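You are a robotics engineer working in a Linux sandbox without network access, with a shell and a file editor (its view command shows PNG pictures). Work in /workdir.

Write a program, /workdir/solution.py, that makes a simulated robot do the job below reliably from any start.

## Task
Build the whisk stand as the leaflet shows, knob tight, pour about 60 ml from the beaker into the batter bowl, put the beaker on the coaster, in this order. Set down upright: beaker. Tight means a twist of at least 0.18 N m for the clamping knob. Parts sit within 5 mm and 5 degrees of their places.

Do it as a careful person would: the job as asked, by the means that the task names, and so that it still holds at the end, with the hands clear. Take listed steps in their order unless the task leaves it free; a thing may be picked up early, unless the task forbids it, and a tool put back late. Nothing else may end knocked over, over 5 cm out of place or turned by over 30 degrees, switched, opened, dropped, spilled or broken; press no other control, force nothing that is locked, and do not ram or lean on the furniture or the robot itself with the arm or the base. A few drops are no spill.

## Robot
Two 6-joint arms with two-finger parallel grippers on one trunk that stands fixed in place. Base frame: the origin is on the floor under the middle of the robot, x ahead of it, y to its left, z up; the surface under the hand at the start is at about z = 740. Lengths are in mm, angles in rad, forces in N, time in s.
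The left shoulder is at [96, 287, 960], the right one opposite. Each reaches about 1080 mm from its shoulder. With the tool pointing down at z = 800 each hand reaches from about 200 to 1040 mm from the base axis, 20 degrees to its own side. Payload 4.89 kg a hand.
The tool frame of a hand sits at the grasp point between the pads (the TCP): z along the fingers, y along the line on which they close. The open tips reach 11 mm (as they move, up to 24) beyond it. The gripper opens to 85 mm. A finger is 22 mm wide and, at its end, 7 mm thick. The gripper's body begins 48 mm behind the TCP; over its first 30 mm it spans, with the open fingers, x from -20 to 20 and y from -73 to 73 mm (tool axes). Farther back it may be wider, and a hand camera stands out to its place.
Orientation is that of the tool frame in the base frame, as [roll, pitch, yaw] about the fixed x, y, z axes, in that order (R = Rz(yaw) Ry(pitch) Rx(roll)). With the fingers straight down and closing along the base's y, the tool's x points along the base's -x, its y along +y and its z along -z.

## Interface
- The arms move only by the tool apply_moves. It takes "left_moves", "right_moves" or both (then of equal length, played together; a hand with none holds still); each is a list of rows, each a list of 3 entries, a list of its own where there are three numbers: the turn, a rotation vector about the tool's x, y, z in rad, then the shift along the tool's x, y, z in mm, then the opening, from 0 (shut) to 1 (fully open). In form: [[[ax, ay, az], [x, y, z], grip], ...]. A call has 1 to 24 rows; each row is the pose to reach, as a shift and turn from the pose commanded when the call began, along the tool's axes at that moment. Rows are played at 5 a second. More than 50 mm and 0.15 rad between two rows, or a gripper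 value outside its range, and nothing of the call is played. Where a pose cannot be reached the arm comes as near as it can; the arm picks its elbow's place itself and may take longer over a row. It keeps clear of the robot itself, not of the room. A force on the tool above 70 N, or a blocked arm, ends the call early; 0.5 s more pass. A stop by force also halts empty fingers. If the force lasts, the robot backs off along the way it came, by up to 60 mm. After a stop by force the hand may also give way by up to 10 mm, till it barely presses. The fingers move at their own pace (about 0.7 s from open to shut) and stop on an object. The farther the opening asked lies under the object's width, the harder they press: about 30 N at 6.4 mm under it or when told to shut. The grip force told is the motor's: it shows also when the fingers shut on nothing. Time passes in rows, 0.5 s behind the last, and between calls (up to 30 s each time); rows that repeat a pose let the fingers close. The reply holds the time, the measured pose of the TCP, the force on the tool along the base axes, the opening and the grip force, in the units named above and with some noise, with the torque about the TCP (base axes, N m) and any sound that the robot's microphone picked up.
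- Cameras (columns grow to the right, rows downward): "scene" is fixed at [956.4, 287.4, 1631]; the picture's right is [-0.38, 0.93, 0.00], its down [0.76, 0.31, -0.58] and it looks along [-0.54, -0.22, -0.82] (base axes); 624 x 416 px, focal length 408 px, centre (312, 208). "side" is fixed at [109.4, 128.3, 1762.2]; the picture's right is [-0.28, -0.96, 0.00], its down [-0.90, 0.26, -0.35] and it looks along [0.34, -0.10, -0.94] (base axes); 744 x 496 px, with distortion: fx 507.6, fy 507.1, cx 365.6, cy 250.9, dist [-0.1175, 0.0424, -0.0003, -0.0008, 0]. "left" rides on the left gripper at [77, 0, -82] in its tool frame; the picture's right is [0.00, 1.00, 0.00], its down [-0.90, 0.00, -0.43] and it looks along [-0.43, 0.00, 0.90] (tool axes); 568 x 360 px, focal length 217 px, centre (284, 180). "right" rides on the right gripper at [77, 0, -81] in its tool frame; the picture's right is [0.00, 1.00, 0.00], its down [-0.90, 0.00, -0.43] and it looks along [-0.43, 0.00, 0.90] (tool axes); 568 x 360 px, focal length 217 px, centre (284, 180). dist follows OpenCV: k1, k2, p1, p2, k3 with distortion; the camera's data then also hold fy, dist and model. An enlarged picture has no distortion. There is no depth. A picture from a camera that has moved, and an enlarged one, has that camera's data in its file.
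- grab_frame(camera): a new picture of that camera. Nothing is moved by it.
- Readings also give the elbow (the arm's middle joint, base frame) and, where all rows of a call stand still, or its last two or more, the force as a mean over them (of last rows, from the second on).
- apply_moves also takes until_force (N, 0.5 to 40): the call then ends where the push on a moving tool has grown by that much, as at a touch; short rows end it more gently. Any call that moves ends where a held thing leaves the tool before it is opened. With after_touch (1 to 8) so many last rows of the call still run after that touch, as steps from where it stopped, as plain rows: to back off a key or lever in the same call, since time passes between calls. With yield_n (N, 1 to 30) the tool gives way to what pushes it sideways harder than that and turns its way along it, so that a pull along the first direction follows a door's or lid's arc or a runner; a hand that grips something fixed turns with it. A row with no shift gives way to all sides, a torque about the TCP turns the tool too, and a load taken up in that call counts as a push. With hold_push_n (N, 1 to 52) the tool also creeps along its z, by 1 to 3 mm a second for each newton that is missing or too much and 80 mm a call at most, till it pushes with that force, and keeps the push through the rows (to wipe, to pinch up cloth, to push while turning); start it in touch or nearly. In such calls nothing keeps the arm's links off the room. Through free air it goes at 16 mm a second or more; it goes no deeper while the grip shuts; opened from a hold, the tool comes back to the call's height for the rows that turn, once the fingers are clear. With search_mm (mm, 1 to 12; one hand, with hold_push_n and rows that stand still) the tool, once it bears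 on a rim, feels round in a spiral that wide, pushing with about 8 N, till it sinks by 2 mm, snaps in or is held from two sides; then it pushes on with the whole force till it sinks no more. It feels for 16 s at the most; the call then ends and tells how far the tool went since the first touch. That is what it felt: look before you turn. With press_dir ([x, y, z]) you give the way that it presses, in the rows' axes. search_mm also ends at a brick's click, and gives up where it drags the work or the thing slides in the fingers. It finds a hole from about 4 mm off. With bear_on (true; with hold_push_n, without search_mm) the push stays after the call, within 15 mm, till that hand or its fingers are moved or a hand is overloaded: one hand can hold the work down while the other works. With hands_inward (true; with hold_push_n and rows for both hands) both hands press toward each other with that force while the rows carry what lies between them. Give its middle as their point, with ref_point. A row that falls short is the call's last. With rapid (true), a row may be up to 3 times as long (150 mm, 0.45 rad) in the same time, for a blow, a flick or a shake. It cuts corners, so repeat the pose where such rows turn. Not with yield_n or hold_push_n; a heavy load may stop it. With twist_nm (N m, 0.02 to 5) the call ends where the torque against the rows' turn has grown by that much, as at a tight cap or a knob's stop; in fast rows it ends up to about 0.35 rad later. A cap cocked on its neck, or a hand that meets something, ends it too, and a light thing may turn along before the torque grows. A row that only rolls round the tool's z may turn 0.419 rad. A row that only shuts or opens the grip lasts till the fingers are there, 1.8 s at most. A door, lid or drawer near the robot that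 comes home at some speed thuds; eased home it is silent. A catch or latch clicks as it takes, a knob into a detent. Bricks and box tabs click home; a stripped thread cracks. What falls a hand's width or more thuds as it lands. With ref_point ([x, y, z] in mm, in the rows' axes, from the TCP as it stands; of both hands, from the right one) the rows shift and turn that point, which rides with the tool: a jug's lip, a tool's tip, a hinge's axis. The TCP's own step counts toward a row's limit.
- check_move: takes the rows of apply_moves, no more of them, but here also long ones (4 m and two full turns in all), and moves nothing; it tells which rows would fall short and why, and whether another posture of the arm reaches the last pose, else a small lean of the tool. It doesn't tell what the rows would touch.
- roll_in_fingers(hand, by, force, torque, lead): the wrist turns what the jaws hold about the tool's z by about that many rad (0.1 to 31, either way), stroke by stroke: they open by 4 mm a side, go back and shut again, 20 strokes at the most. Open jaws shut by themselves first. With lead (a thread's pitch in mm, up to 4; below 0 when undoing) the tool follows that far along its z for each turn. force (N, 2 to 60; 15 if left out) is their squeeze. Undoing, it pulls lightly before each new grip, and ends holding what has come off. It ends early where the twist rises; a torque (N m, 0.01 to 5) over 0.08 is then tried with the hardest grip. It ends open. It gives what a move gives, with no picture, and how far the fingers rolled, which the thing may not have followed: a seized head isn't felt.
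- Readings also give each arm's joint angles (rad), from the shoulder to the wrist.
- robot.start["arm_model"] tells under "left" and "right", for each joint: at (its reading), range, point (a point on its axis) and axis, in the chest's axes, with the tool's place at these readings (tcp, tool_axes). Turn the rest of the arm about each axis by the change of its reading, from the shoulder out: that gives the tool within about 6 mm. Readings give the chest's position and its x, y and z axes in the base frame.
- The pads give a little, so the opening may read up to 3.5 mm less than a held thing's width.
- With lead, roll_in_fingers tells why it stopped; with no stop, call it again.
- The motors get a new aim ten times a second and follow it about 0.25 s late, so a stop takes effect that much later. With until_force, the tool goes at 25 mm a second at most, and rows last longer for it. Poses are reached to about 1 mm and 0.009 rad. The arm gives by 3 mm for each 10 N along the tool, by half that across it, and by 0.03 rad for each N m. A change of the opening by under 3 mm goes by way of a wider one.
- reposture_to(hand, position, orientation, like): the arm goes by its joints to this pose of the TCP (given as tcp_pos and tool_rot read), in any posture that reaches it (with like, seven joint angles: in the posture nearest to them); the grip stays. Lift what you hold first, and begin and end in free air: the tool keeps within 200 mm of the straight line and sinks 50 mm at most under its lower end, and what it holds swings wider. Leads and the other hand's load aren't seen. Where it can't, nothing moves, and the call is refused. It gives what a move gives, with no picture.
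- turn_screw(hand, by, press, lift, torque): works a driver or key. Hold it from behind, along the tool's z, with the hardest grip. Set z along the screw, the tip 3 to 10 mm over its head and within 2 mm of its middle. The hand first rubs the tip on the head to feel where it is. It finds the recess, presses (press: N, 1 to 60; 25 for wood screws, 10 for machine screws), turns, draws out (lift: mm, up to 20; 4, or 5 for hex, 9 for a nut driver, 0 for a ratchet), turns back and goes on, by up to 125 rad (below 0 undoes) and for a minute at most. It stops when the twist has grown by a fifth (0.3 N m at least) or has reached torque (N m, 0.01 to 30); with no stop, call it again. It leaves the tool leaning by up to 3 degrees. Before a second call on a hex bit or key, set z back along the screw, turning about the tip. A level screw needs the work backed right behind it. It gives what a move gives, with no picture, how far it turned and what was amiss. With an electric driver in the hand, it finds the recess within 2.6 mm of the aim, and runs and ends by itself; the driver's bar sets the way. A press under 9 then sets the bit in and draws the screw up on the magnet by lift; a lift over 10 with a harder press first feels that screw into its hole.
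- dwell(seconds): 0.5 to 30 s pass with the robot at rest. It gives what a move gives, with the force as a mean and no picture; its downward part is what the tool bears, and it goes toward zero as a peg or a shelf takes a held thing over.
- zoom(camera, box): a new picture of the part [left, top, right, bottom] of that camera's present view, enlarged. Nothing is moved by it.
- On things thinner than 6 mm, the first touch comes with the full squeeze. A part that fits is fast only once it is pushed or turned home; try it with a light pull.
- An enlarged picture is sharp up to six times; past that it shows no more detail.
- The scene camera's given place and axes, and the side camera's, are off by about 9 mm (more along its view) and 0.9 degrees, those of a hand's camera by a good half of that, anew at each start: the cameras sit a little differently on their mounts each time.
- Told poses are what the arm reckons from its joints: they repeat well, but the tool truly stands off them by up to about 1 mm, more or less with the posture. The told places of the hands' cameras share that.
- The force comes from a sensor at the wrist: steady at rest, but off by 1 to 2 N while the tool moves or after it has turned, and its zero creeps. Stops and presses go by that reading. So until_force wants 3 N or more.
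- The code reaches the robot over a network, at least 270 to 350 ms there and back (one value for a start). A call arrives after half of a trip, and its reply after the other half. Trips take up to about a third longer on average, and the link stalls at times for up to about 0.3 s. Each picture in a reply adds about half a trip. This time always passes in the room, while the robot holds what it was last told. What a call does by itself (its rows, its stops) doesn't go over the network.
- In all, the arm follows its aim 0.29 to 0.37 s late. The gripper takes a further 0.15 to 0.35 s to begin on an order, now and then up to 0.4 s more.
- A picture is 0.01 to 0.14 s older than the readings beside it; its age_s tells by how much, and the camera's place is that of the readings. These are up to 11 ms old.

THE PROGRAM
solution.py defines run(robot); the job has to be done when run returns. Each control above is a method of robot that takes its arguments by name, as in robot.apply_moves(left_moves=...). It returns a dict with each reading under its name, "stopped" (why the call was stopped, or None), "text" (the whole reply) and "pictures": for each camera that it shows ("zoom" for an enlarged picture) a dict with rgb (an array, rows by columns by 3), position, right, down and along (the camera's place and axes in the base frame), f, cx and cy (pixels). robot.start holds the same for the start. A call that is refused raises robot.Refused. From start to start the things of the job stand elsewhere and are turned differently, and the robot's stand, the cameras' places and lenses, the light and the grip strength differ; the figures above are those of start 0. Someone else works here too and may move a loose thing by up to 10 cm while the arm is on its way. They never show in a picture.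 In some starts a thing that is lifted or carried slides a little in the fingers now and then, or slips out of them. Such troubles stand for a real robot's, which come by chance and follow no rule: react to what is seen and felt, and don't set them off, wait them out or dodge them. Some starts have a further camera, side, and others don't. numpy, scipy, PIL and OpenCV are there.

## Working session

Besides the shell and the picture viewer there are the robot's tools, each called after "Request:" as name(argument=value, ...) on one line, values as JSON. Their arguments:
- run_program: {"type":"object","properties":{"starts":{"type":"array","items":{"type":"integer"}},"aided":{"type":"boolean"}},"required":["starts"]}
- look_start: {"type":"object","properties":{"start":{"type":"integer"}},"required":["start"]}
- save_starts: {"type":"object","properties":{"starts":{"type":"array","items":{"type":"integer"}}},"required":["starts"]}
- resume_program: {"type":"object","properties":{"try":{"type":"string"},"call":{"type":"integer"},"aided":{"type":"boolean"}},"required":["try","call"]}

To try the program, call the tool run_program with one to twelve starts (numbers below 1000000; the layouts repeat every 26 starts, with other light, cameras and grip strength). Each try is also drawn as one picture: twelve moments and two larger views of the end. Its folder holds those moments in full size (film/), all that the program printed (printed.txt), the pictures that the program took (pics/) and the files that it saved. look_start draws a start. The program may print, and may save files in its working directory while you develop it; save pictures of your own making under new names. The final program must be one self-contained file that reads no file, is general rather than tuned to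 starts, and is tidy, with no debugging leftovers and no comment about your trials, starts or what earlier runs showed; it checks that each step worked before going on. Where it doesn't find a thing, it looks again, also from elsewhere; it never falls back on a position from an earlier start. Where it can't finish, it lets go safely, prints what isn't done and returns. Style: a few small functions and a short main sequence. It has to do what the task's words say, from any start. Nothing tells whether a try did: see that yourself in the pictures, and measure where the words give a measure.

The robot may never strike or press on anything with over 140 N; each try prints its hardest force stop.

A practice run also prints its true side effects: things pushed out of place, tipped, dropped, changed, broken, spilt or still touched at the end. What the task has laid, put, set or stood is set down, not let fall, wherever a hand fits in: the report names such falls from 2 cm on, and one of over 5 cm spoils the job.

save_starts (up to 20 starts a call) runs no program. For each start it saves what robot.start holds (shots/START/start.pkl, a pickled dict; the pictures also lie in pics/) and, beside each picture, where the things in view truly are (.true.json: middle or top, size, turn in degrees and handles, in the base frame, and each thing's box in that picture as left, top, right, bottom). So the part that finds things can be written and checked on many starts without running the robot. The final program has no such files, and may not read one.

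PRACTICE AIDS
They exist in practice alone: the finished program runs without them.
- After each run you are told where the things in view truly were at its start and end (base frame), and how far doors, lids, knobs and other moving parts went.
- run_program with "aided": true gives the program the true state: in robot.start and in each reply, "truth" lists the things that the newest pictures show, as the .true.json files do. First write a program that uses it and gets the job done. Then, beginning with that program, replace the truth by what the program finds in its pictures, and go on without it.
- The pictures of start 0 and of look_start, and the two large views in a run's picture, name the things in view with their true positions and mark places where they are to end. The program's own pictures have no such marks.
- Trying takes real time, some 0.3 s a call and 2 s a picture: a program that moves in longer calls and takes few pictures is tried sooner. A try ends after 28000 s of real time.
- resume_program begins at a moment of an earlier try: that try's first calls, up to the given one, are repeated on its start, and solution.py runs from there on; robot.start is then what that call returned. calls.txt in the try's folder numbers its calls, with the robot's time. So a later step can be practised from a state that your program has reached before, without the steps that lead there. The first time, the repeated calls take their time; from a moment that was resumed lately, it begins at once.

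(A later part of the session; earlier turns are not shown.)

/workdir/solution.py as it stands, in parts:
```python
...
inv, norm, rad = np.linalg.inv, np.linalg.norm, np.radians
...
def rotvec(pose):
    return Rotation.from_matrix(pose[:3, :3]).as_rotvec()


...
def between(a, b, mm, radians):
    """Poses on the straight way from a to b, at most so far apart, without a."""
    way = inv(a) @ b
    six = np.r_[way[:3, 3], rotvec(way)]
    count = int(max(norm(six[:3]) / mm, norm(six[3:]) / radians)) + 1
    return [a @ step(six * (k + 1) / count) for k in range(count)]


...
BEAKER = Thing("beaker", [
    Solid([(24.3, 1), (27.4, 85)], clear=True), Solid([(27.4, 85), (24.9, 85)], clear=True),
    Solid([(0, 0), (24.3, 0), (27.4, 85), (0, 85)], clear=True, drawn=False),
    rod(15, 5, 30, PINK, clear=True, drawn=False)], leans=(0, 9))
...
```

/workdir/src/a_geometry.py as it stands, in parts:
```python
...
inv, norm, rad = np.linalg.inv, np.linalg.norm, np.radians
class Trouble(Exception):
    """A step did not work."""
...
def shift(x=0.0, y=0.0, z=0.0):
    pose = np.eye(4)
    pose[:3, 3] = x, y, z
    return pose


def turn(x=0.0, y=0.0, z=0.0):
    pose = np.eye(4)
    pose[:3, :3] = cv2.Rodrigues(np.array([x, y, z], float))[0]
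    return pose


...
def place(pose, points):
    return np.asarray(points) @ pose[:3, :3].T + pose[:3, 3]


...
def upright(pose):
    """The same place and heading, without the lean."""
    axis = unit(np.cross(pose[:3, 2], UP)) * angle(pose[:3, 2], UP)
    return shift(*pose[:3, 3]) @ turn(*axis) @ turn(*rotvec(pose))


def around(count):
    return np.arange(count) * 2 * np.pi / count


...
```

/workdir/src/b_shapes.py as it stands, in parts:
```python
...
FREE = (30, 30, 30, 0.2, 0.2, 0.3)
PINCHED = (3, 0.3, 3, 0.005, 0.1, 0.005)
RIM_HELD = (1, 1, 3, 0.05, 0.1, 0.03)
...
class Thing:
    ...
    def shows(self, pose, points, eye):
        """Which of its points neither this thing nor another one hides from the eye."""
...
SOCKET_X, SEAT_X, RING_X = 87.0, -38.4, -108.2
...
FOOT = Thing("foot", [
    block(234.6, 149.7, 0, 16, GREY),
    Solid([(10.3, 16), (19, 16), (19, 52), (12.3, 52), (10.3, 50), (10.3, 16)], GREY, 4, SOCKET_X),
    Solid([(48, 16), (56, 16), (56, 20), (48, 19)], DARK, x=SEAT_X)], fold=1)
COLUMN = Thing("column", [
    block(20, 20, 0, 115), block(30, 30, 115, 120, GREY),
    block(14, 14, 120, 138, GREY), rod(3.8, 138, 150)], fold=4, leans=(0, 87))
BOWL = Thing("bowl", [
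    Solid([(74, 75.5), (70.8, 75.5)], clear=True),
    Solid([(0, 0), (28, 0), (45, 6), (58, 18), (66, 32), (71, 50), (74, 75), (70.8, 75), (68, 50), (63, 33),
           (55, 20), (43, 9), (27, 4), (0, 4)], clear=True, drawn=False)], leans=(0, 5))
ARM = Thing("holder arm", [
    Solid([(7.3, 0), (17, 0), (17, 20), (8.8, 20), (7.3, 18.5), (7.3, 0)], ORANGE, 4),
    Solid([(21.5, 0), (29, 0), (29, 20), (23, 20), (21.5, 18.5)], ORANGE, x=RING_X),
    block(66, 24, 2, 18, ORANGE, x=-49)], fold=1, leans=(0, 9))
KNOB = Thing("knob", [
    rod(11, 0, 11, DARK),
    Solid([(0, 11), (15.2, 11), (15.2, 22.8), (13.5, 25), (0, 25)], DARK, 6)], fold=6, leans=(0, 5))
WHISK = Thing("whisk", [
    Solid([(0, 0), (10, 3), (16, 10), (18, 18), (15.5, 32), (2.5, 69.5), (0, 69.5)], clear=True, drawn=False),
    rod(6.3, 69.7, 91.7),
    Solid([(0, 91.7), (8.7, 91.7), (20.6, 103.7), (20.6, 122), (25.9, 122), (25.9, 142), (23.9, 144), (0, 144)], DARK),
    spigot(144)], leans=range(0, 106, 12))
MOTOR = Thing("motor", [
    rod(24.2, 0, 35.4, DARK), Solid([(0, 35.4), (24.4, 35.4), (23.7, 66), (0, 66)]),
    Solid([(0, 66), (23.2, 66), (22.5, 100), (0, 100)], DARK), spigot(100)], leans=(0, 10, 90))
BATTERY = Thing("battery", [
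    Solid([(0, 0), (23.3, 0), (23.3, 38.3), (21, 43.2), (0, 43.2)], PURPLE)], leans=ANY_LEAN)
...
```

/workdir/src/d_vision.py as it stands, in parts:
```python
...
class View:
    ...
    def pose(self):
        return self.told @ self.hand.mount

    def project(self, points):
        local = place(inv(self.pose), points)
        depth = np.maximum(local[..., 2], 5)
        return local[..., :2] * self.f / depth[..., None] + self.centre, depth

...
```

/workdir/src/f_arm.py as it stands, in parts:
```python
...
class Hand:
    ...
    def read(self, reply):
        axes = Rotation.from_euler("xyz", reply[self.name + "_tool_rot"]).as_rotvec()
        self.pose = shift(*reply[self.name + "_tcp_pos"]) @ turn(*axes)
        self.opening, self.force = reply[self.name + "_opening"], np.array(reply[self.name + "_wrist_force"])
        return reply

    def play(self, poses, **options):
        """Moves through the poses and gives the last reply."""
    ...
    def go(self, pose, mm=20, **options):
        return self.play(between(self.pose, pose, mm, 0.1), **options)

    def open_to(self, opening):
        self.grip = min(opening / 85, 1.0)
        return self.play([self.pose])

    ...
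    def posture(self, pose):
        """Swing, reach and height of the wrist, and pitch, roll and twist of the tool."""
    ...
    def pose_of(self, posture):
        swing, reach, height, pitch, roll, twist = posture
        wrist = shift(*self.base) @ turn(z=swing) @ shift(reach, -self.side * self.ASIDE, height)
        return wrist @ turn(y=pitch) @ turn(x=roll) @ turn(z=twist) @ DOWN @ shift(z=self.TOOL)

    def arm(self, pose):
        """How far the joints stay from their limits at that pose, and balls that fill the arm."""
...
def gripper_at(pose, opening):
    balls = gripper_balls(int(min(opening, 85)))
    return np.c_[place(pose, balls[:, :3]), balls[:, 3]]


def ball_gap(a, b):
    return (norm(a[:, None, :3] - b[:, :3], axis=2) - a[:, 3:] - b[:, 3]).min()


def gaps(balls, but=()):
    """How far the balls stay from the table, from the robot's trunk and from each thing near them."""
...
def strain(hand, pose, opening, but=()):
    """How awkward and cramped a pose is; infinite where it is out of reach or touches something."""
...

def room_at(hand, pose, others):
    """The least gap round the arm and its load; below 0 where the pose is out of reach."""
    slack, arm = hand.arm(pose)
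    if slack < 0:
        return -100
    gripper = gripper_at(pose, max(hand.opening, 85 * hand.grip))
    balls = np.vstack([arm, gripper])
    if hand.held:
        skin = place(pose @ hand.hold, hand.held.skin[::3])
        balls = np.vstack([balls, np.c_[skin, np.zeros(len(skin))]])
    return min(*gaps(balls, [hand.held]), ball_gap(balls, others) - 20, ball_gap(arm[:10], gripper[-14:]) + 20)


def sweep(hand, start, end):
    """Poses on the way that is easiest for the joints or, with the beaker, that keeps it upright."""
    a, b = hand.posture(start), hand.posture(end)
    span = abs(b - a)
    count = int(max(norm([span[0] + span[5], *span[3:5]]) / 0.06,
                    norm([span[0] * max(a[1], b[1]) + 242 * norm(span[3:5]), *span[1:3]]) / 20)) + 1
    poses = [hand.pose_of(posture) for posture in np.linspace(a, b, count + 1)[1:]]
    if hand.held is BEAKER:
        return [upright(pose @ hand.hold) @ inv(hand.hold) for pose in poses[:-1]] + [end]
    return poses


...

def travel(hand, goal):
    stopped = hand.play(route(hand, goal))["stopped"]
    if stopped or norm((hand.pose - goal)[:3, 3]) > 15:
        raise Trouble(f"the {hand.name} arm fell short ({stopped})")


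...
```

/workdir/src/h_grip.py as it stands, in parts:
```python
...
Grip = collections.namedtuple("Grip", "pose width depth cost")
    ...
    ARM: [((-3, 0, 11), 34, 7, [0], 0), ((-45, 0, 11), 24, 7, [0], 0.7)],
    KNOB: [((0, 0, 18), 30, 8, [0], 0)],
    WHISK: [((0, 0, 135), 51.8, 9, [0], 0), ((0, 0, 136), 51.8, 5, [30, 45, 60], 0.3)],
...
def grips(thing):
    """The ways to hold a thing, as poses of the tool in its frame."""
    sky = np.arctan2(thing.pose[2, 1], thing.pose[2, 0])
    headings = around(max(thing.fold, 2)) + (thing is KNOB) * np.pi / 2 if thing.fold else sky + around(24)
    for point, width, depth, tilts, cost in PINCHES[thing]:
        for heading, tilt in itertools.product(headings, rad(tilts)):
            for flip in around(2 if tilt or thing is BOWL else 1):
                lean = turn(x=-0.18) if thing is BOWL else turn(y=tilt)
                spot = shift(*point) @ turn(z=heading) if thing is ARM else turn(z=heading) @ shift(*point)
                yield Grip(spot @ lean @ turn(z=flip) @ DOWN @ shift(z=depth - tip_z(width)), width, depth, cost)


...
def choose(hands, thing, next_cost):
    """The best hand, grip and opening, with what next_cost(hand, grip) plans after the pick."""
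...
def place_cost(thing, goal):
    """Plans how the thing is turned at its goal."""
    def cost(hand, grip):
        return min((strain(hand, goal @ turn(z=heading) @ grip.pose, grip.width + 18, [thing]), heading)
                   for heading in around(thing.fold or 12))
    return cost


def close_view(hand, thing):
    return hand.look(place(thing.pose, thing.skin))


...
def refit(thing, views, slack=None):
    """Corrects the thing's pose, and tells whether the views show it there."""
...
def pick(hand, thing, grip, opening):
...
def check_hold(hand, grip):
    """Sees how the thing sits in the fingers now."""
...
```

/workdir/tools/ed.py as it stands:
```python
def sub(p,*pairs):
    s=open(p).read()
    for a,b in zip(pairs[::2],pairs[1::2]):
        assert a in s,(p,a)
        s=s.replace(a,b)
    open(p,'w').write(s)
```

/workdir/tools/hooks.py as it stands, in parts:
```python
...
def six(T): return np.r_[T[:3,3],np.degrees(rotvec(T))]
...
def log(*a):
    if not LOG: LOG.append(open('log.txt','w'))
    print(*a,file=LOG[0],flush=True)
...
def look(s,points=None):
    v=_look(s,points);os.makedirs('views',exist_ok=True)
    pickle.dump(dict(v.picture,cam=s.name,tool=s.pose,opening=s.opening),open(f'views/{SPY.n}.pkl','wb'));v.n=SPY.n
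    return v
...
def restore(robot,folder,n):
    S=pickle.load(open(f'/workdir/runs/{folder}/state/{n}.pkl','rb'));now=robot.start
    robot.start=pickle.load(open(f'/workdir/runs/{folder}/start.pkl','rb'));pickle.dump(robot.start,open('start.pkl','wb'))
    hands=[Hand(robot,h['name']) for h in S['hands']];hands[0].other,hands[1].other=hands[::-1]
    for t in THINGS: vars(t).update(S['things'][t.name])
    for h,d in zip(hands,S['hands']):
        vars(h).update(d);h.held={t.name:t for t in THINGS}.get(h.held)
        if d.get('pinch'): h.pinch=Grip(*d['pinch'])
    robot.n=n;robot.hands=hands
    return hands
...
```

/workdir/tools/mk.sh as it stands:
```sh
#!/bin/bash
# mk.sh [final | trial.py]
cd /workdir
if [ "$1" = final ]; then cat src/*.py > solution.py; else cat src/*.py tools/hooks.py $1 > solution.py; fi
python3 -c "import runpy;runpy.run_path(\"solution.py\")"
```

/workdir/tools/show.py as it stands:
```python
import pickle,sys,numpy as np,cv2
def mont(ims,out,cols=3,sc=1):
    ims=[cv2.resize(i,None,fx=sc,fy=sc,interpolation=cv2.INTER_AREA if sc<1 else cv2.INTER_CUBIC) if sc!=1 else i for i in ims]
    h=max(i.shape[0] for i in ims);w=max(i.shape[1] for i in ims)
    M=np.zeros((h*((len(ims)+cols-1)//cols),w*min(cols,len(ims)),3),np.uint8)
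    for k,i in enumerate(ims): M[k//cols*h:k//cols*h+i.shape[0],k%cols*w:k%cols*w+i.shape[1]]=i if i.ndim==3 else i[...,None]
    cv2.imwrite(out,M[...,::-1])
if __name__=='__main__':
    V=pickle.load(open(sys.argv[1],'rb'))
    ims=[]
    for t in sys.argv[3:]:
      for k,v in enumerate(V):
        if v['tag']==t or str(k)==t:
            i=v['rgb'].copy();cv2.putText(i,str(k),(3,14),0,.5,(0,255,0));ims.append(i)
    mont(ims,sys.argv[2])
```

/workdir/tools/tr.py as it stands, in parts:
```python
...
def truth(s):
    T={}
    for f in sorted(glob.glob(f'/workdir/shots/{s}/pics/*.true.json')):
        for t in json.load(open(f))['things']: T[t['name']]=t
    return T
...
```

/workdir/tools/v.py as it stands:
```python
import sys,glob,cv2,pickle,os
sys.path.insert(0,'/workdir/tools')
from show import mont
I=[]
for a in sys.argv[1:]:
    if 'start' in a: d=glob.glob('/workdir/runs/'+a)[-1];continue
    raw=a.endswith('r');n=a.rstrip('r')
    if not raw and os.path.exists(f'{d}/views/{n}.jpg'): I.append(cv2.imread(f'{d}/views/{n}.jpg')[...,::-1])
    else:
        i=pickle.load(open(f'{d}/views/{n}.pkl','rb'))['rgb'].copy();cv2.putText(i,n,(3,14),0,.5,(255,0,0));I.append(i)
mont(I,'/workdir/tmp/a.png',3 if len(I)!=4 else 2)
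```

View /workdir/tmp/a.png

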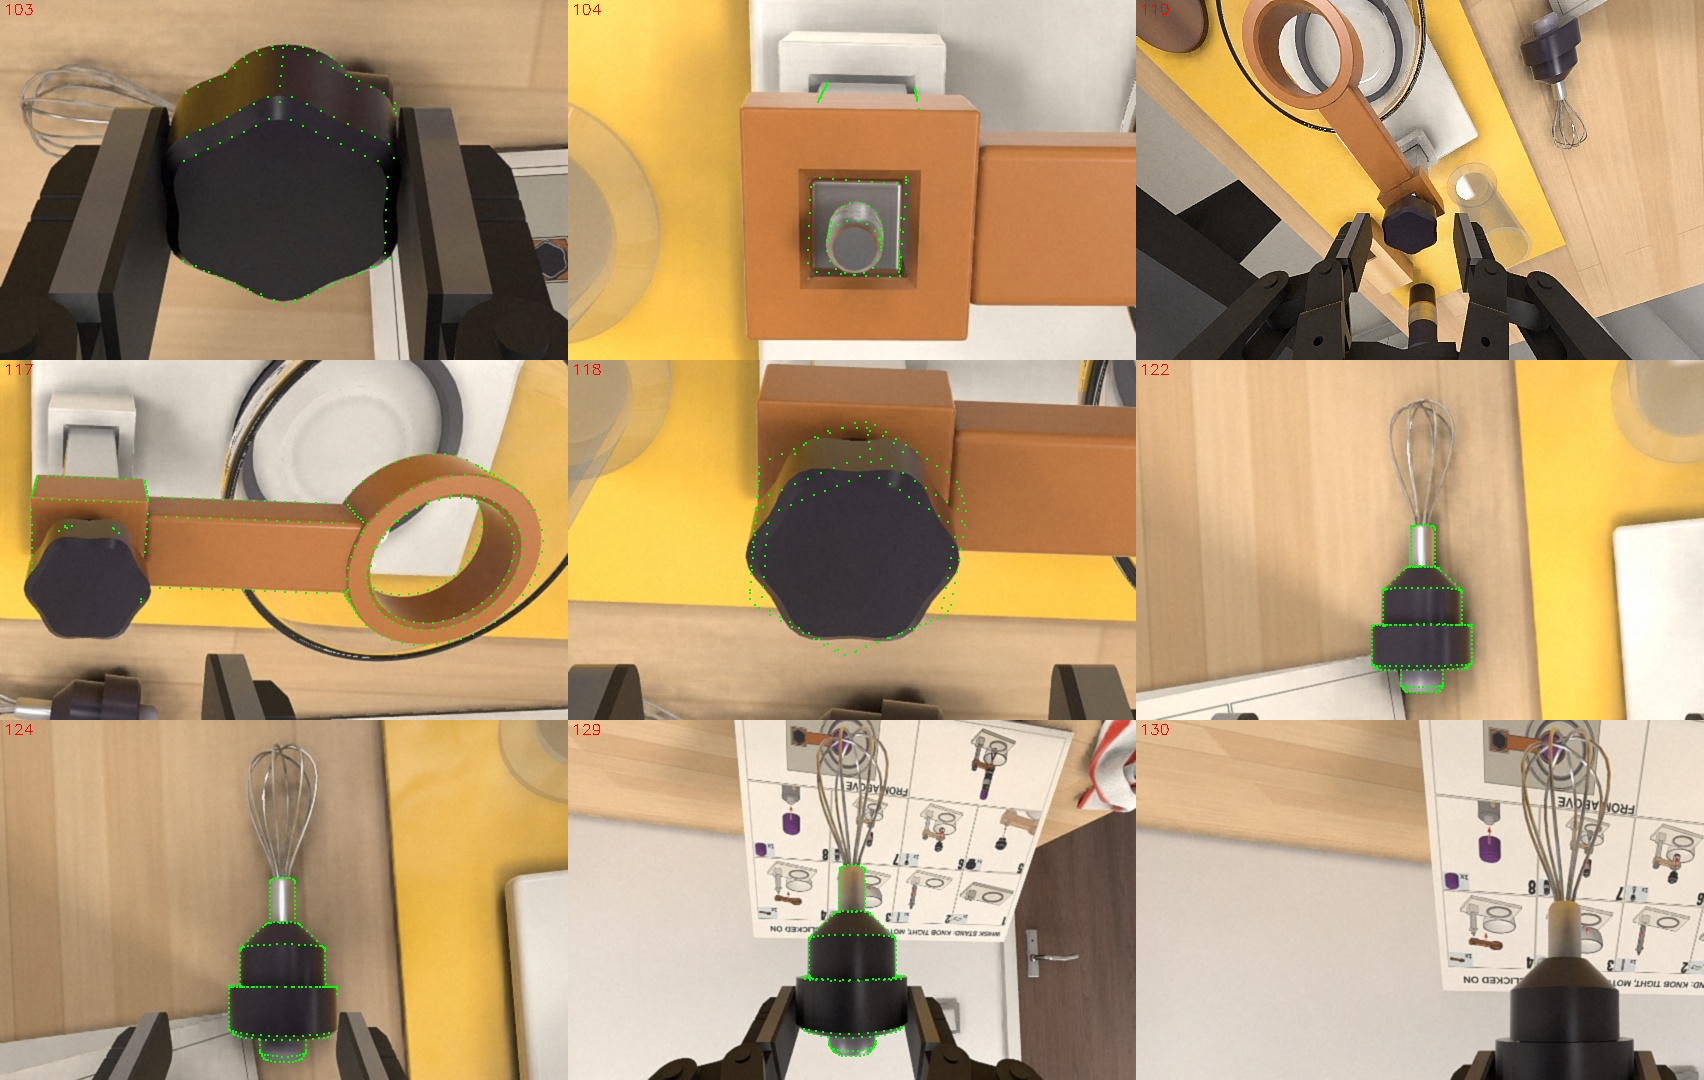

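```bash
cd /workdir && cat > src/i_build.py <<'EOF'
# ---------------------------------------------------------------- building the stand

# What each part rests on and where, how high up on the part that is, and how deep it goes in.
Seat = collections.namedtuple("Seat", "base point height depth")
SEATS = {
    COLUMN: Seat(FOOT, (SOCKET_X, 0, 16), 0, 36), BOWL: Seat(FOOT, (SEAT_X, 0, 16), 0, 5),
    ARM: Seat(COLUMN, (0, 0, 120), 0, 30), KNOB: Seat(ARM, (0, 0, 20), 0, 10),
    WHISK: Seat(ARM, (RING_X, 0, 20), 122, 122), MOTOR: Seat(WHISK, (0, 0, 144), 0, 12),
    BATTERY: Seat(MOTOR, (0, 0, 100), 0, 12)}


def seat(thing, above=0):
    base, point, height, _ = SEATS[thing]
    return upright(base.pose @ shift(*point)) @ shift(z=above - height)


def vantage(hand):
    """A pose near the held thing's seat from which the camera sees that seat past the thing."""
    thing = hand.held
    base, _, _, depth = SEATS[thing]
    mouth = place(seat(thing, depth + 2), [(20 * np.cos(a), 20 * np.sin(a), 0) for a in around(12)])
    over = seat(thing, depth + 32) @ inv(hand.hold)

    def cost(pose):
        thing.pose, hand.wide.told = pose @ hand.hold, pose @ hand.bracket
        u, v = (hand.wide.project(mouth)[0] / hand.wide.centre).T
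        seen = (abs(u - 1) < 0.9) & (abs(v - 0.6) < 0.55) & base.shows(base.pose, mouth, hand.wide.pose[:3, 3])
        return norm(pose - over) / 100 - 5 * seen.mean() + strain(hand, pose, hand.opening, [thing])

    offsets = [(r * np.cos(a), r * np.sin(a)) for r in (40, 70, 120) for a in around(8)]
    poses = sorted((shift(*offset) @ over for offset in offsets), key=cost)
    return next((pose for pose in poses if room_at(hand, pose, hand.other.arm(hand.other.pose)[1]) > 15), over)


def align(hand, grip):
    thing = hand.held
    base, _, _, depth = SEATS[thing]
    travel(hand, vantage(hand))
    check_hold(hand, grip)
    if not refit(base, [close_view(hand, base)], SETTLED):
        raise Trouble(f"the {base.name} is not where it was")
    hand.go(seat(thing, depth + 25) @ inv(hand.hold))
    hand.go(seat(thing, depth + 4) @ inv(hand.hold), 10)


def bring(hands, thing):
    hand, grip, opening, heading = choose(hands, thing, place_cost(thing, seat(thing)))
    pick(hand, thing, grip, opening)
    hand.hold = hand.hold @ turn(z=-heading)
    align(hand, grip)
    return hand, grip


EOF
python3 - <<'EOF'
exec(open('tools/ed.py').read())
sub('src/b_shapes.py','PINCHED =','SETTLED = (5, 5, 0.2, 0.002, 0.002, 0.05)\nPINCHED =')
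sub('src/h_grip.py',' + (thing is KNOB) * np.pi / 2','','18), 30, 8','18), 31, 8')
EOF
cat > tmp/e1.py <<'EOF'
def trial(robot):
    hands=restore(robot,'011_start0',127)
    for thing in (WHISK,MOTOR,BATTERY):
        if thing is WHISK: hand=hands[1];grip=Grip(None,51.8,5,0);align(hand,grip)
        else: hand,grip=bring(hands,thing)
        hand.go(shift(z=-12)@seat(thing)@inv(hand.hold),7 if thing is WHISK else 2,until_force=10 if thing is WHISK else 30)
        log('left',six(inv(seat(thing))@hand.pose@hand.hold))
        check_hold(hand,grip)
        if (thing.pose-seat(thing))[2,3]>6: return
        hand.open_to(grip.width+18);hand.held=None
        hand.go(shift(z=50)@hand.pose)
        refit(thing,[close_view(hand,thing)],FREE)
EOF
tools/mk.sh tmp/e1.py
```

```text
(no output)
```

Request:
resume_program(try="011_start0", call=127, aided=true)

```text
start 0: the program ran to its end; ended at 600 s after 53 calls; force stops 0; side effects: none; picture: runs/012_start0/film.png
truly, at the start (base frame, mm): whisk stand foot middle [558.0, 61.0, 774.0], turned -89.0 degrees; steel column middle [406.0, -58.0, 823.0], turned 108.0 degrees; batter bowl middle [590.0, 293.0, 787.0], turned -114.0 degrees; holder arm middle [418.0, 92.0, 758.0], turned -92.0 degrees; geared whisk middle [734.0, -56.0, 763.0], turned 178.0 degrees; clamping knob middle [412.0, -182.0, 797.0], turned -89.0 degrees; blender motor middle [418.0, -277.0, 804.0], turned -54.0 degrees; battery pack middle [534.0, -321.0, 767.0], turned -155.0 degrees; beaker middle [386.0, 346.0, 791.0], turned 73.0 degrees; coaster middle [415.0, 237.0, 753.0], turned -89.0 degrees; whisk holder middle [595.0, -121.0, 813.0], turned -89.0 degrees; column rest middle [411.0, -149.0, 766.0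], turned -89.0 degrees; tea towel middle [685.0, 547.0, 761.0], its own corners [[803.0, 566.0, 741.0], [676.0, 620.0, 741.0], [618.0, 479.0, 741.0], [644.0, 436.0, 741.0]], 22% lying open; yellow backdrop board middle [518.0, 63.0, 744.0], turned -89.0 degrees
truly, at the end (base frame, mm): whisk stand foot middle [558.0, 61.0, 774.0], turned -89.0 degrees; steel column middle [559.0, -25.0, 839.0], turned 91.0 degrees; batter bowl middle [562.0, 101.0, 802.0], turned -113.0 degrees; holder arm middle [559.0, 35.0, 892.0], turned -89.0 degrees; geared whisk middle [558.0, 83.0, 858.0], turned 119.0 degrees; clamping knob middle [560.0, -24.0, 916.0], turned 2.0 degrees; blender motor middle [559.0, 85.0, 980.0], turned -84.0 degrees; battery pack middle [559.0, 86.0, 1045.0], turned -152.0 degrees; beaker middle [386.0, 346.0, 791.0], turned 73.0 degrees; coaster middle [415.0, 237.0, 753.0], turned -89.0 degrees; yellow backdrop board middle [518.0, 63.0, 744.0], turned -89.0 degrees; whisk holder middle [596.0, -121.0, 813.0], turned -89.0 degrees; whisk stand leaflet middle [833.0, 222.0, 873.0], turned -84.0 degrees; column rest middle [411.0, -148.0, 766.0], turned -89.0 degrees
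```

```bash
cd /workdir; cut -c1-360 runs/012*/log.txt | grep -v "^      " | grep -v "g=85  p" | head -90
```

```text
#128 480s apply r n=24 g=0  p=[482.3, 79.5, 1127.3] F=[-1.8, -4.4, 0.4] M=[0.3, 0.01, 0.51] op=51.1 
#129 482s apply r n=4 g=0  p=[473.1, 80.1, 1078.2] F=[-2.7, -4.1, 0.6] M=[0.25, -0.02, 0.45] op=51.1 
   fit whisk v[130] like 0.66 moved [ 0.21 -0.41  0.19  0.06  0.88 -0.1 ] at [484.72  82.61 934.11] err [-1.22  0.09  0.1 ] tilt 0.8/1 yaw -89.2/120.0
   fit holder arm v[131] like 0.55 moved [-1.14 -0.49 -0.01 -0.01 -0.02 -0.08] at [557.22 -25.36 882.59] err [-1.79 -0.24 -0.6 ] tilt 0.5/1 yaw -89.0/-89.0
#132 486s apply r n=5 g=0  p=[542.1, 79.1, 1071.2] F=[-3.0, -5.0, 0.8] M=[0.28, -0.01, 0.53] op=51.1 
#133 488s apply r n=4 g=0  p=[541.7, 80.1, 1050.3] F=[-2.6, -4.2, 0.3] M=[0.23, -0.04, 0.46] op=51.1 
#134 494s apply r n=21 g=0 {'until_force': 10} p=[541.8, 79.5, 924.2] F=[0.7, 1.3, 2.6] M=[-0.02, -0.01, 0.05] op=51.1 stopped in row 20 (right hand): the force on the tool changed by as much as was asked; the commanded pose now lies on the row's line, as far along as the tool got
left [ 0.41  0.41  0.09  0.2  -0.16 -0.28]
   fit whisk v[135] like 0.66 moved [-0.18  0.25 -0.26  0.03  0.25 -0.06] at [555.09  82.37 780.62] err [-1.85  0.77  0.62] tilt 0.3/0 yaw -89.2/120.0
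#136 497s apply r n=2 g=70  p=[541.8, 79.2, 923.8] F=[0.4, 0.0, 0.8] M=[-0.03, 0.11, 0.01] op=70.3 
#137 498s apply r n=4 g=70  p=[541.9, 79.4, 973.3] F=[0.6, 0.1, 0.5] M=[-0.03, 0.1, 0.0] op=70.3 
   fit whisk v[138] like 0.52 moved [ 0.11 -0.56 -0.57 -0.5  -0.12  0.01] at [555.37  81.13 780.06] err [-1.74  0.21  0.05] tilt 0.8/1 yaw -89.2/119.0
>> choose ['motor'] cpu 0.7 left grip [  0.     0.    94.93 136.71 117.1    0.  ] w 45.6 open 71.6 posture [ -0.92 771.66 126.83  -0.    -0.    -0.8 ] plan 1.0471975511965976
#139 506s apply r n=24 g=70  p=[509.1, -532.5, 1091.2] F=[1.6, 1.9, 0.8] M=[-0.28, 0.26, -0.09] op=70.3 
#140 509s apply r n=9 g=70  p=[406.1, -599.2, 1149.2] F=[0.7, 2.0, 0.9] M=[-0.32, 0.15, 0.0] op=70.3 
   fit motor v[143, 145] like 0.65 moved [-0.04  0.18 -0.89  0.28 -0.06  0.  ] at [ 417.35 -277.7   749.11] err [-0.64 -0.87  1.11] tilt 0.1/0 yaw 0.0/-54.0
#146 527s apply l n=6 g=72  p=[417.6, -278.2, 889.5] F=[-0.3, 0.2, 0.7] M=[-0.02, -0.03, 0.01] op=72.5 
   fit motor v[143, 145, 147] like 0.64 moved [0.03 0.01 0.1  0.   0.   0.  ] at [ 417.38 -277.69  749.21] err [-0.61 -0.86  1.21] tilt 0.1/0 yaw 0.0/-54.0
#148 531s apply l n=4 g=72 {'until_force': 8} p=[417.1, -277.7, 844.1] F=[0.0, -0.7, -0.6] M=[0.09, 0.0, 0.01] op=72.5 
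#149 534s apply l n=2 g=0  p=[417.3, -277.7, 844.5] F=[0.2, -0.3, -0.5] M=[0.04, -0.02, -0.01] op=48.1 
#150 535s apply l n=4 g=0  p=[417.3, -277.9, 874.3] F=[-0.1, -0.5, -3.5] M=[0.07, -0.02, -0.01] op=48.1 
>> pick ['left', 'motor'] cpu 1.5 
#151 541s apply l n=21 g=0  p=[515.9, 82.4, 1063.8] F=[-0.5, -1.1, -3.7] M=[0.15, -0.06, -0.01] op=48.1 
   fit motor v[152] like 0.66 moved [ 0.17 -0.17 -0.3  -0.05 -0.05  0.  ] at [515.54  82.35 968.81] err [-0.33 -0.61  0.81] tilt 0.2/0 yaw -89.1/-83.0
   fit whisk v[153] like 0.65 moved [ 1.41 -1.13  0.25 -0.01  0.01 -0.08] at [556.76  79.99 780.31] err [-0.33 -0.93  0.3 ] tilt 0.8/1 yaw -89.3/119.0
#154 544s apply l n=4 g=0  p=[556.2, 82.1, 1056.3] F=[-0.1, -1.1, -3.7] M=[0.14, 0.0, 0.02] op=48.1 
#155 546s apply l n=4 g=0  p=[556.7, 82.4, 1035.3] F=[-0.5, -0.7, -3.5] M=[0.1, -0.05, 0.02] op=48.1 
>> bring ['motor'] cpu 2.9 
#156 550s apply l n=16 g=0 {'until_force': 30} p=[557.8, 83.2, 1019.5] F=[-1.0, 7.1, 24.5] M=[0.09, 0.05, -0.05] op=48.1 heard: snap
left [-1.41  1.49  0.22  0.14  0.09 -0.19]
   fit motor v[157] like 0.65 moved [ 0.05  0.06  0.56  0.06 -0.18 -0.  ] at [557.87  83.25 923.95] err [-0.19  0.24  0.95] tilt 0.0/0 yaw -89.5/-84.0
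#158 553s apply l n=2 g=64  p=[558.5, 83.6, 1019.4] F=[0.1, 0.4, 0.1] M=[-0.06, 0.01, -0.01] op=64.4 
#159 555s apply l n=4 g=64  p=[556.0, 81.7, 1057.4] F=[-0.2, 0.1, -0.3] M=[-0.02, -0.04, -0.02] op=64.4 
   fit motor v[160] like 0.74 moved [-0.35  1.23  0.86 -0.97  0.02  0.  ] at [557.5   83.54 924.82] err [-0.54 -0.53  0.81] tilt 1.0/1 yaw -89.5/-84.0
>> choose ['battery'] cpu 0.9 left grip [ -0.1    4.55  35.75 112.04 114.62 -24.84] w 46.6 open 72.6 posture [ -0.81 827.11  57.98  -0.15  -0.13  -0.72] plan 1.5707963267948966
   fit battery v[163, 165] like 0.48 moved [ 0.09 -0.47 -0.61  0.1   0.04 -1.55] at [ 533.25 -316.32  744.36] err [-0.75 -0.47 -0.66] tilt 13.8/14 yaw -1.4/-155.0
#166 570s apply l n=6 g=73  p=[533.3, -320.6, 825.6] F=[0.2, 0.5, 0.4] M=[-0.07, 0.03, -0.03] op=73.3 
   fit battery v[163, 165, 167] like 0.50 moved [ 0.07  0.   -0.02  0.02 -0.31  1.4 ] at [ 533.31 -316.31  744.34] err [-0.67 -0.47 -0.68] tilt 13.8/14 yaw 0.0/-155.0
#168 574s apply l n=4 g=73 {'until_force': 8} p=[533.4, -320.9, 779.6] F=[0.1, -0.3, -0.1] M=[0.03, 0.02, -0.01] op=73.3 
#169 577s apply l n=2 g=0  p=[533.3, -320.7, 780.0] F=[0.1, -0.8, 0.1] M=[0.04, -0.06, 0.01] op=46.6 
#170 579s apply l n=4 g=0  p=[533.2, -320.6, 809.8] F=[-0.5, -0.7, -1.7] M=[0.09, -0.06, 0.0] op=46.6 
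>> pick ['left', 'battery'] cpu 1.0 
#171 585s apply l n=23 g=0  p=[596.2, 89.8, 1103.9] F=[-0.3, -0.9, -1.5] M=[0.09, -0.03, 0.01] op=46.6 
   fit battery v[172] like 0.39 moved [ 1.32 -0.01 -4.82  0.   -4.29 -0.  ] at [ 596.27   86.82 1072.11] err [-0.86  1.44  3.65] tilt 4.3/4 yaw -89.5/-152.0
   fit motor v[173] like 0.75 moved [-0.5  -0.47 -0.02 -0.01  0.01 -0.12] at [556.99  83.06 924.8 ] err [-0.04 -1.    0.79] tilt 1.0/1 yaw -89.6/-84.0
#174 588s apply l n=4 g=0  p=[557.2, 85.9, 1093.4] F=[0.0, -0.7, -1.2] M=[0.09, 0.01, 0.0] op=46.6 
#175 590s apply l n=4 g=0  p=[556.4, 85.3, 1073.1] F=[-0.3, -1.0, -1.4] M=[0.11, -0.03, 0.0] op=46.6 
>> bring ['battery'] cpu 2.5 
#176 594s apply l n=16 g=0 {'until_force': 30} p=[558.4, 87.4, 1057.1] F=[-1.2, 5.0, 26.4] M=[0.01, -0.03, 0.03] op=46.6 heard: snap
left [-1.79  1.55  0.4   0.57 -0.38 -0.04]
   fit battery v[177] like 0.33 moved [ 0.74 -0.02 -1.3   0.02 -6.11 -0.01] at [ 558.61   85.4  1025.94] err [-0.66  1.84  3.4 ] tilt 6.5/1 yaw -89.7/-152.0
#178 598s apply l n=2 g=65  p=[558.7, 87.6, 1058.1] F=[0.1, -0.2, -0.2] M=[0.03, 0.01, 0.0] op=65.1 
#179 600s apply l n=4 g=65  p=[558.0, 85.0, 1095.0] F=[0.0, 0.0, -0.7] M=[-0.04, -0.01, 0.0] op=65.1 
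   fit battery v[180] like 0.56 moved [-0.02 -1.88 -3.31  5.72  0.95 -0.08] at [ 558.23   85.66 1022.49] err [-0.68 -0.04 -0.91] tilt 0.8/1 yaw -89.7/-152.0
end 599.8 cpu 8.59835086
```

```bash
cd /workdir && python3 tools/v.py 012_start0 131 145 147 152 153 165 172r 172 180
```

```text
(no output)
```

View /workdir/tmp/a.png

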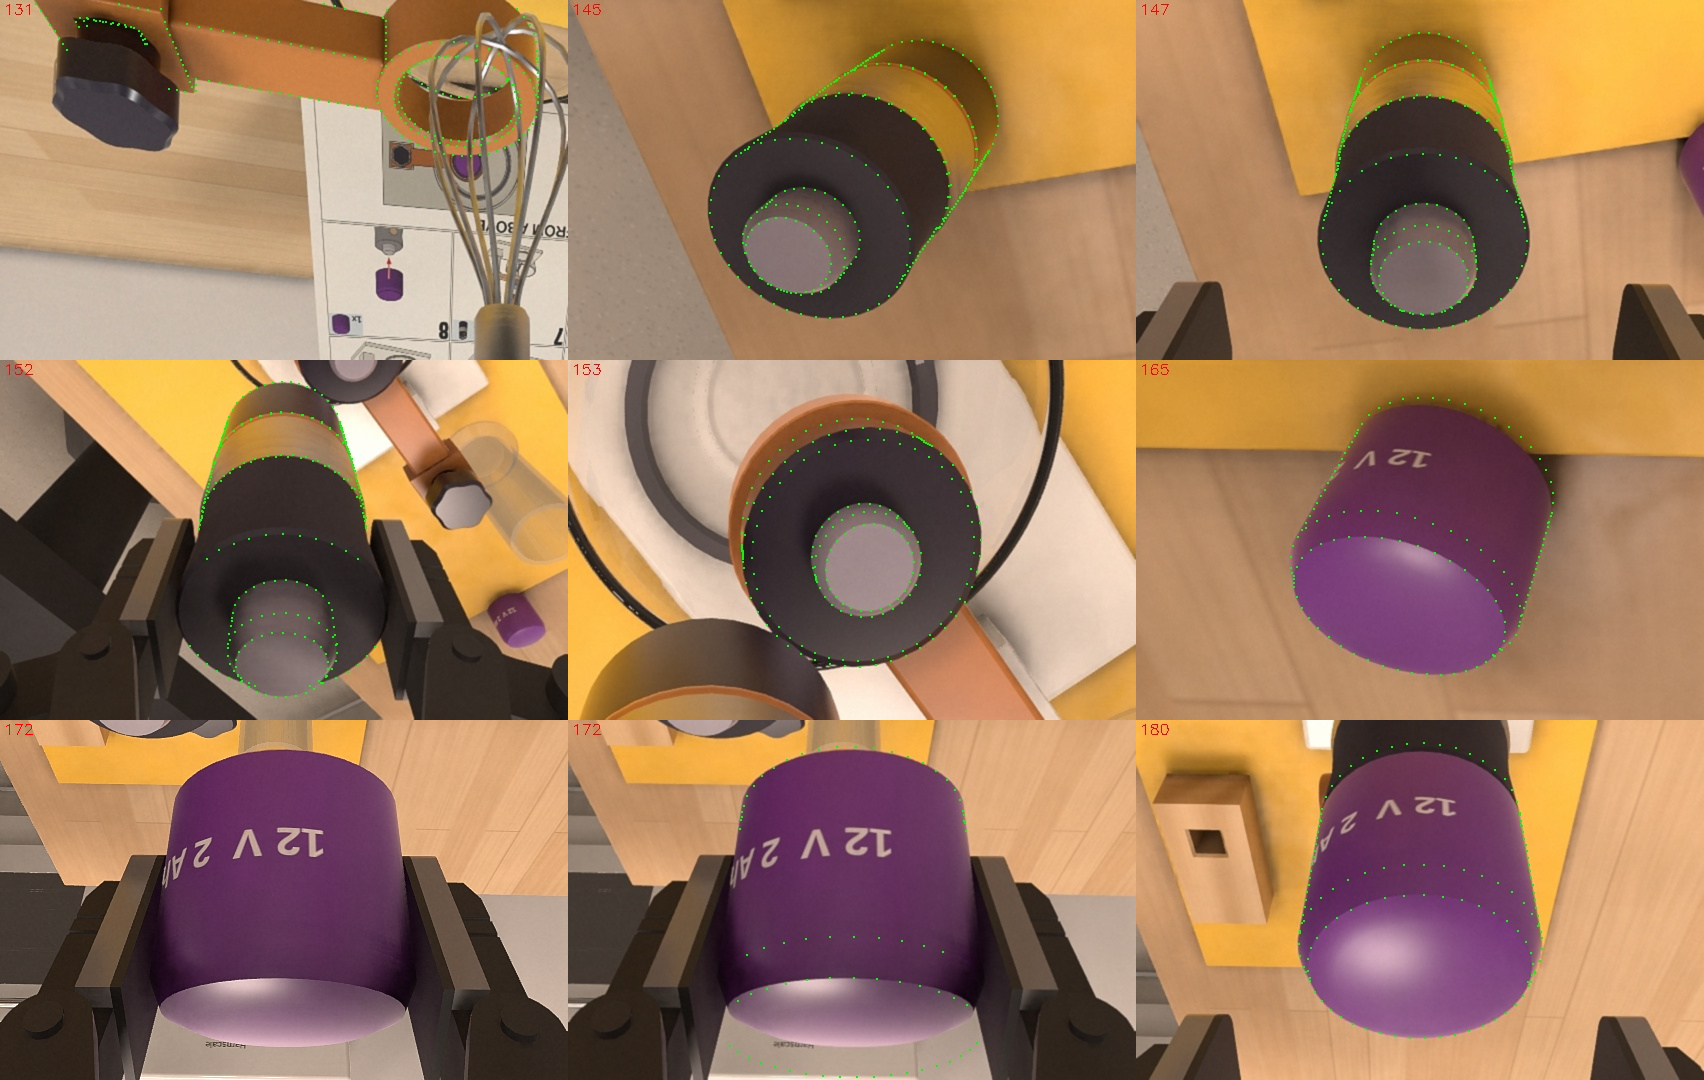

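```bash
cd /workdir && cat > src/j_pour.py <<'EOF'
# ---------------------------------------------------------------- pouring

def pouring(plan, tilt):
    """The beaker's pose, tipped that far with its lip over the bowl."""
    bearing, aim, spin = plan
    lip = shift(-46, 0, 75.5 + np.interp(tilt, rad([0, 20, 40, 75]), [105, 92, 52, 26]))
    frame = shift(*BOWL.pose[:3, 3]) @ turn(*rotvec(FOOT.pose)) @ turn(z=bearing) @ lip @ turn(z=aim)
    return frame @ turn(y=tilt) @ shift(-26, 0, -85) @ turn(z=spin)


def pour_cost():
    """Plans from which side the beaker is tipped, and which way it is turned for that."""
    def clear(way):
        skins = [place(pouring((*way, 0), tilt), BEAKER.skin) for tilt in rad([0, 20, 40, 60, 85])]
        return np.maximum(0, 20 - gaps(np.pad(np.vstack(skins), ((0, 0), (0, 1))), [BEAKER, BOWL]).min()) / 4

    ways = {way: clear(way) + abs(way[1]) for way in itertools.product(rad(np.arange(-100, 101, 25)), rad([-30, 0, 30]))}
    known = {}

    def cost(hand, grip):
        facing = np.arctan2(grip.pose[1, 2], grip.pose[0, 2])
        tool, key = turn(z=-facing) @ grip.pose, (hand, *grip.pose[2].round(2))
        if key not in known:
            plans = [(*way, spin) for way in ways if ways[way] < 3 for spin in rad([-90, -60, -30, 30, 60, 90])]
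            known[key] = min((ways[plan[:2]] + max(strain(hand, pouring(plan, tilt) @ tool, grip.width, [BEAKER])
                                                   for tilt in rad([0, 40, 82])), plan) for plan in plans)
        more, (bearing, aim, spin) = known[key]
        return more, (bearing, aim, spin - facing)
    return cost


EOF
python3 - <<'EOF'
exec(open('tools/ed.py').read())
s=open('src/f_arm.py').read()
a,b=s.index('def sweep'),s.index('def travel')
s=s[:a]+'''def sweeps(hand, start, end):
    """Ways across: the one that is easiest for the joints or, with the beaker, those that keep it upright."""
    if hand.held is BEAKER:
        way, yaw = (end - start)[:3, 3], rotvec(end @ inv(start))[2]
        for yaw in (yaw, yaw - np.copysign(2 * np.pi, yaw)):
            parts = np.linspace(0, 1, int(max(norm(way) / 14, abs(yaw) / 0.05)) + 2)[1:-1]
            yield [shift(*start[:3, 3] + t * way) @ turn(z=t * yaw) @ turn(*rotvec(start)) for t in parts] + [end]
    else:
        a, b = hand.posture(start), hand.posture(end)
        span = abs(b - a)
        count = int(max(norm([span[0] + span[5], *span[3:5]]) / 0.07,
                        norm([span[0] * max(a[1], b[1]) + hand.TOOL * norm(span[3:5]), *span[1:3]]) / 22)) + 1
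        yield [hand.pose_of(posture) for posture in np.linspace(a, b, count + 1)[1:]]


def route(hand, goal):
    """The lowest clear way to the goal: up, across and down."""
    def clear(leg, margin):
        return all(room_at(hand, pose) > margin for pose in leg[::-5] + leg)

    ends = hand.pose, goal
    needs = min(room_at(hand, hand.pose), 8) - 4, np.clip(room_at(hand, goal), 1, 8) - 4
    for margin, height in itertools.product((25, 10), range(780, 1400, 50)):
        tops = [shift(z=max(height - end[2, 3], 0)) @ end for end in ends]
        up, down = between(hand.pose, tops[0], 22, 1), between(tops[1], goal, 22, 1)
        for across in sweeps(hand, *tops):
            if clear(across, margin) and clear(up, needs[0]) and clear(down, needs[1]):
                stops = [hand.pose] + [pose for leg in (up, across, down) for pose in leg[1::2] + leg[-1:]]
                return [pose for a, b in itertools.pairwise(stops) for pose in between(a, b, 48, 0.145)]
    raise Trouble(f"the {hand.name} arm finds no clear way")


'''+s[b:]
s=s.replace('def room_at(hand, pose, others):','def room_at(hand, pose):').replace('ball_gap(balls, others) - 20','ball_gap(balls[::2], hand.other.balls) - 30')
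s=s.replace('''"_wrist_force"])
''','''"_wrist_force"])
        self.balls = np.vstack([self.arm(self.pose)[1], gripper_at(self.pose, self.opening)[::-3]])
''')
open('src/f_arm.py','w').write(s)
sub('src/h_grip.py',', hand.other.arm(hand.other.pose)[1]','')
sub('src/i_build.py',', hand.other.arm(hand.other.pose)[1]','')
sub('tools/hooks.py',"    robot.n=n;robot.hands=hands","    for h in hands: h.read(S['last'])\n    robot.n=n;robot.hands=hands;robot.last=S['last']")
EOF
cat > tmp/e1.py <<'EOF'
def trial(robot):
    hands=restore(robot,'012_start0',180)
    KNOB.pose=seat(KNOB)
    hand,grip,opening,plan=choose(hands,BEAKER,pour_cost())
    pick(hand,BEAKER,grip,opening)
    check_hold(hand,grip);log(robot.truth['beaker'],robot.truth['batter bowl'])
    tool=lambda t:pouring(plan,rad(t))@inv(hand.hold)
    travel(hand,tool(0))
    hand.look()
    for top in (50,60,70):
        hand.play([tool(t) for t in list(range(5,35,5))+list(range(35,top+1,1))])
        robot.dwell(seconds=2)
        hand.look();robot.grab_frame(camera='scene');log(robot.truth['beaker'],robot.truth['batter bowl'])
        hand.play([tool(t) for t in range(top,-1,-5)])
        check_hold(hand,grip);log(robot.truth['beaker'],robot.truth['batter bowl'])
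EOF
tools/mk.sh tmp/e1.py
```

```text
(no output)
```

Request:
resume_program(try="012_start0", call=180, aided=true)

```text
start 0: the program ran to its end; ended at 634 s after 12 calls; force stops 0; side effects: spilled 22 ml or g; batter cup was dropped, not set down; something was spilt; picture: runs/013_start0/film.png
truly, at the start (base frame, mm): whisk stand foot middle [558.0, 61.0, 774.0], turned -89.0 degrees; steel column middle [406.0, -58.0, 823.0], turned 108.0 degrees; batter bowl middle [590.0, 293.0, 787.0], turned -114.0 degrees; holder arm middle [418.0, 92.0, 758.0], turned -92.0 degrees; geared whisk middle [734.0, -56.0, 763.0], turned 178.0 degrees; clamping knob middle [412.0, -182.0, 797.0], turned -89.0 degrees; blender motor middle [418.0, -277.0, 804.0], turned -54.0 degrees; battery pack middle [534.0, -321.0, 767.0], turned -155.0 degrees; beaker middle [386.0, 346.0, 791.0], turned 73.0 degrees; coaster middle [415.0, 237.0, 753.0], turned -89.0 degrees; whisk holder middle [595.0, -121.0, 813.0], turned -89.0 degrees; column rest middle [411.0, -149.0, 766.0], turned -89.0 degrees; tea towel middle [685.0, 547.0, 761.0], its own corners [[803.0, 566.0, 741.0], [676.0, 620.0, 741.0], [618.0, 479.0, 741.0], [644.0, 436.0, 741.0]], 22% lying open; yellow backdrop board middle [518.0, 63.0, 744.0], turned -89.0 degrees
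truly, at the end (base frame, mm): whisk stand foot middle [558.0, 61.0, 774.0], turned -89.0 degrees; steel column middle [559.0, -25.0, 839.0], turned 91.0 degrees; batter bowl middle [562.0, 101.0, 802.0], turned -113.0 degrees; holder arm middle [558.0, 35.0, 892.0], turned -89.0 degrees; geared whisk middle [558.0, 83.0, 858.0], turned 119.0 degrees; clamping knob middle [559.0, -24.0, 916.0], turned 2.0 degrees; blender motor middle [558.0, 85.0, 980.0], turned -84.0 degrees; battery pack middle [558.0, 86.0, 1045.0], turned -153.0 degrees; beaker middle [436.0, 348.0, 774.0], turned 97.0 degrees; coaster middle [415.0, 237.0, 753.0], turned -89.0 degrees; yellow backdrop board middle [518.0, 63.0, 744.0], turned -89.0 degrees; tea towel middle [685.0, 547.0, 761.0], its own corners [[803.0, 566.0, 741.0], [676.0, 620.0, 741.0], [618.0, 480.0, 741.0], [644.0, 436.0, 740.0]], 22% lying open

<run_path>.Trouble: the left arm fell short (stopped in row 7 (left hand): the held thing left the tool; the commanded pose is now the measured one)
```

```bash
cd /workdir; cut -c1-460 runs/013*/log.txt | grep -v "^      " | grep -v "g=85  p" | head -90
```

```text
>> choose ['beaker'] cpu 5.9 left grip [   1.49   -6.96   56.98 -105.42   85.22   54.88] w 52.4 open 78.4 posture [ -0.35 439.98 -12.11   0.64   0.77   2.4 ] plan (np.float64(0.8726646259971648), np.float64(0.0), np.float64(-2.8291138035247965))
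   fit beaker v[183, 185] like 0.63 moved [ 0.    0.04 -2.56 -0.62  0.72  0.05] at [385.51 344.34 749.36] err [-0.13 -1.22  0.85] tilt 0.8/0 yaw 0.1/73.0
#186 623s apply l n=7 g=78  p=[387.9, 338.2, 851.0] F=[-1.4, 0.1, 2.5] M=[-0.25, -0.2, -0.32] op=78.4 
   fit beaker v[183, 185, 187] like 0.54 moved [ 0.38  0.38  0.    0.41 -0.4   0.  ] at [386.19 345.02 749.36] err [ 0.26 -0.84  0.86] tilt 0.2/0 yaw 0.1/73.0
#188 627s apply l n=4 g=78 {'until_force': 8} p=[388.0, 338.1, 806.8] F=[0.5, -0.1, 0.1] M=[-0.01, 0.05, 0.05] op=78.4 
#189 629s apply l n=2 g=0  p=[388.0, 338.1, 807.0] F=[0.2, -0.5, 0.2] M=[0.02, 0.0, 0.04] op=52.2 
#190 631s apply l n=4 g=0  p=[387.7, 338.4, 836.7] F=[0.3, -0.3, -2.6] M=[0.08, 0.03, 0.0] op=52.2 
>> pick ['left', 'beaker'] cpu 1.0 
   fit beaker v[191] like 0.44 moved [-3.45  0.17  1.86  0.03 -1.09 -0.04] at [385.22 349.78 780.83] err [-0.58  3.12  2.33] tilt 0.9/0 yaw 0.1/73.0
{'name': 'beaker', 'centre': [386.0, 346.0, 821.0], 'size': [55.0, 54.0, 85.0], 'yaw': 73.0, 'tilt': 0, 'foot_top_z': [778.0, 863.0]} {'name': 'batter bowl', 'centre': [562.0, 101.0, 802.0], 'size': [148.0, 148.0, 76.0], 'yaw': -113.0, 'tilt': 0, 'foot_top_z': [764.0, 840.0]}
#192 634s apply l n=24 g=0  p=[394.1, 330.1, 930.9] F=[-0.1, -0.5, 0.0] M=[0.03, 0.01, 0.0] op=8.9 stopped in row 7 (left hand): the held thing left the tool; the commanded pose is now the measured one
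Traceback (most recent call last):
  File "solution.py", line 1145, in run
    try: globals().get('trial',_run)(SPY)
  File "solution.py", line 1155, in trial
    travel(hand,tool(0))
    ~~~~~~^^^^^^^^^^^^^^
  File "solution.py", line 758, in travel
    raise Trouble(f"the {hand.name} arm fell short ({stopped})")
<run_path>.Trouble: the left arm fell short (stopped in row 7 (left hand): the held thing left the tool; the commanded pose is now the measured one)

end 634.0 cpu 7.918669837
```

```bash
cd /workdir && python3 tools/v.py 013_start0 183 185 187 191r; ls runs/013_start0 runs/013_start0/film
```

```text
runs/013_start0:
calls.txt
film
film.png
log.txt
pics
printed.txt
solution.py
start.pkl
state
views

runs/013_start0/film:
00_472s.png
01_499s.png
02_499s.png
03_527s.png
04_527s.png
05_555s.png
06_555s.png
07_585s.png
08_585s.png
09_616s.png
10_616s.png
11_634s.png
```

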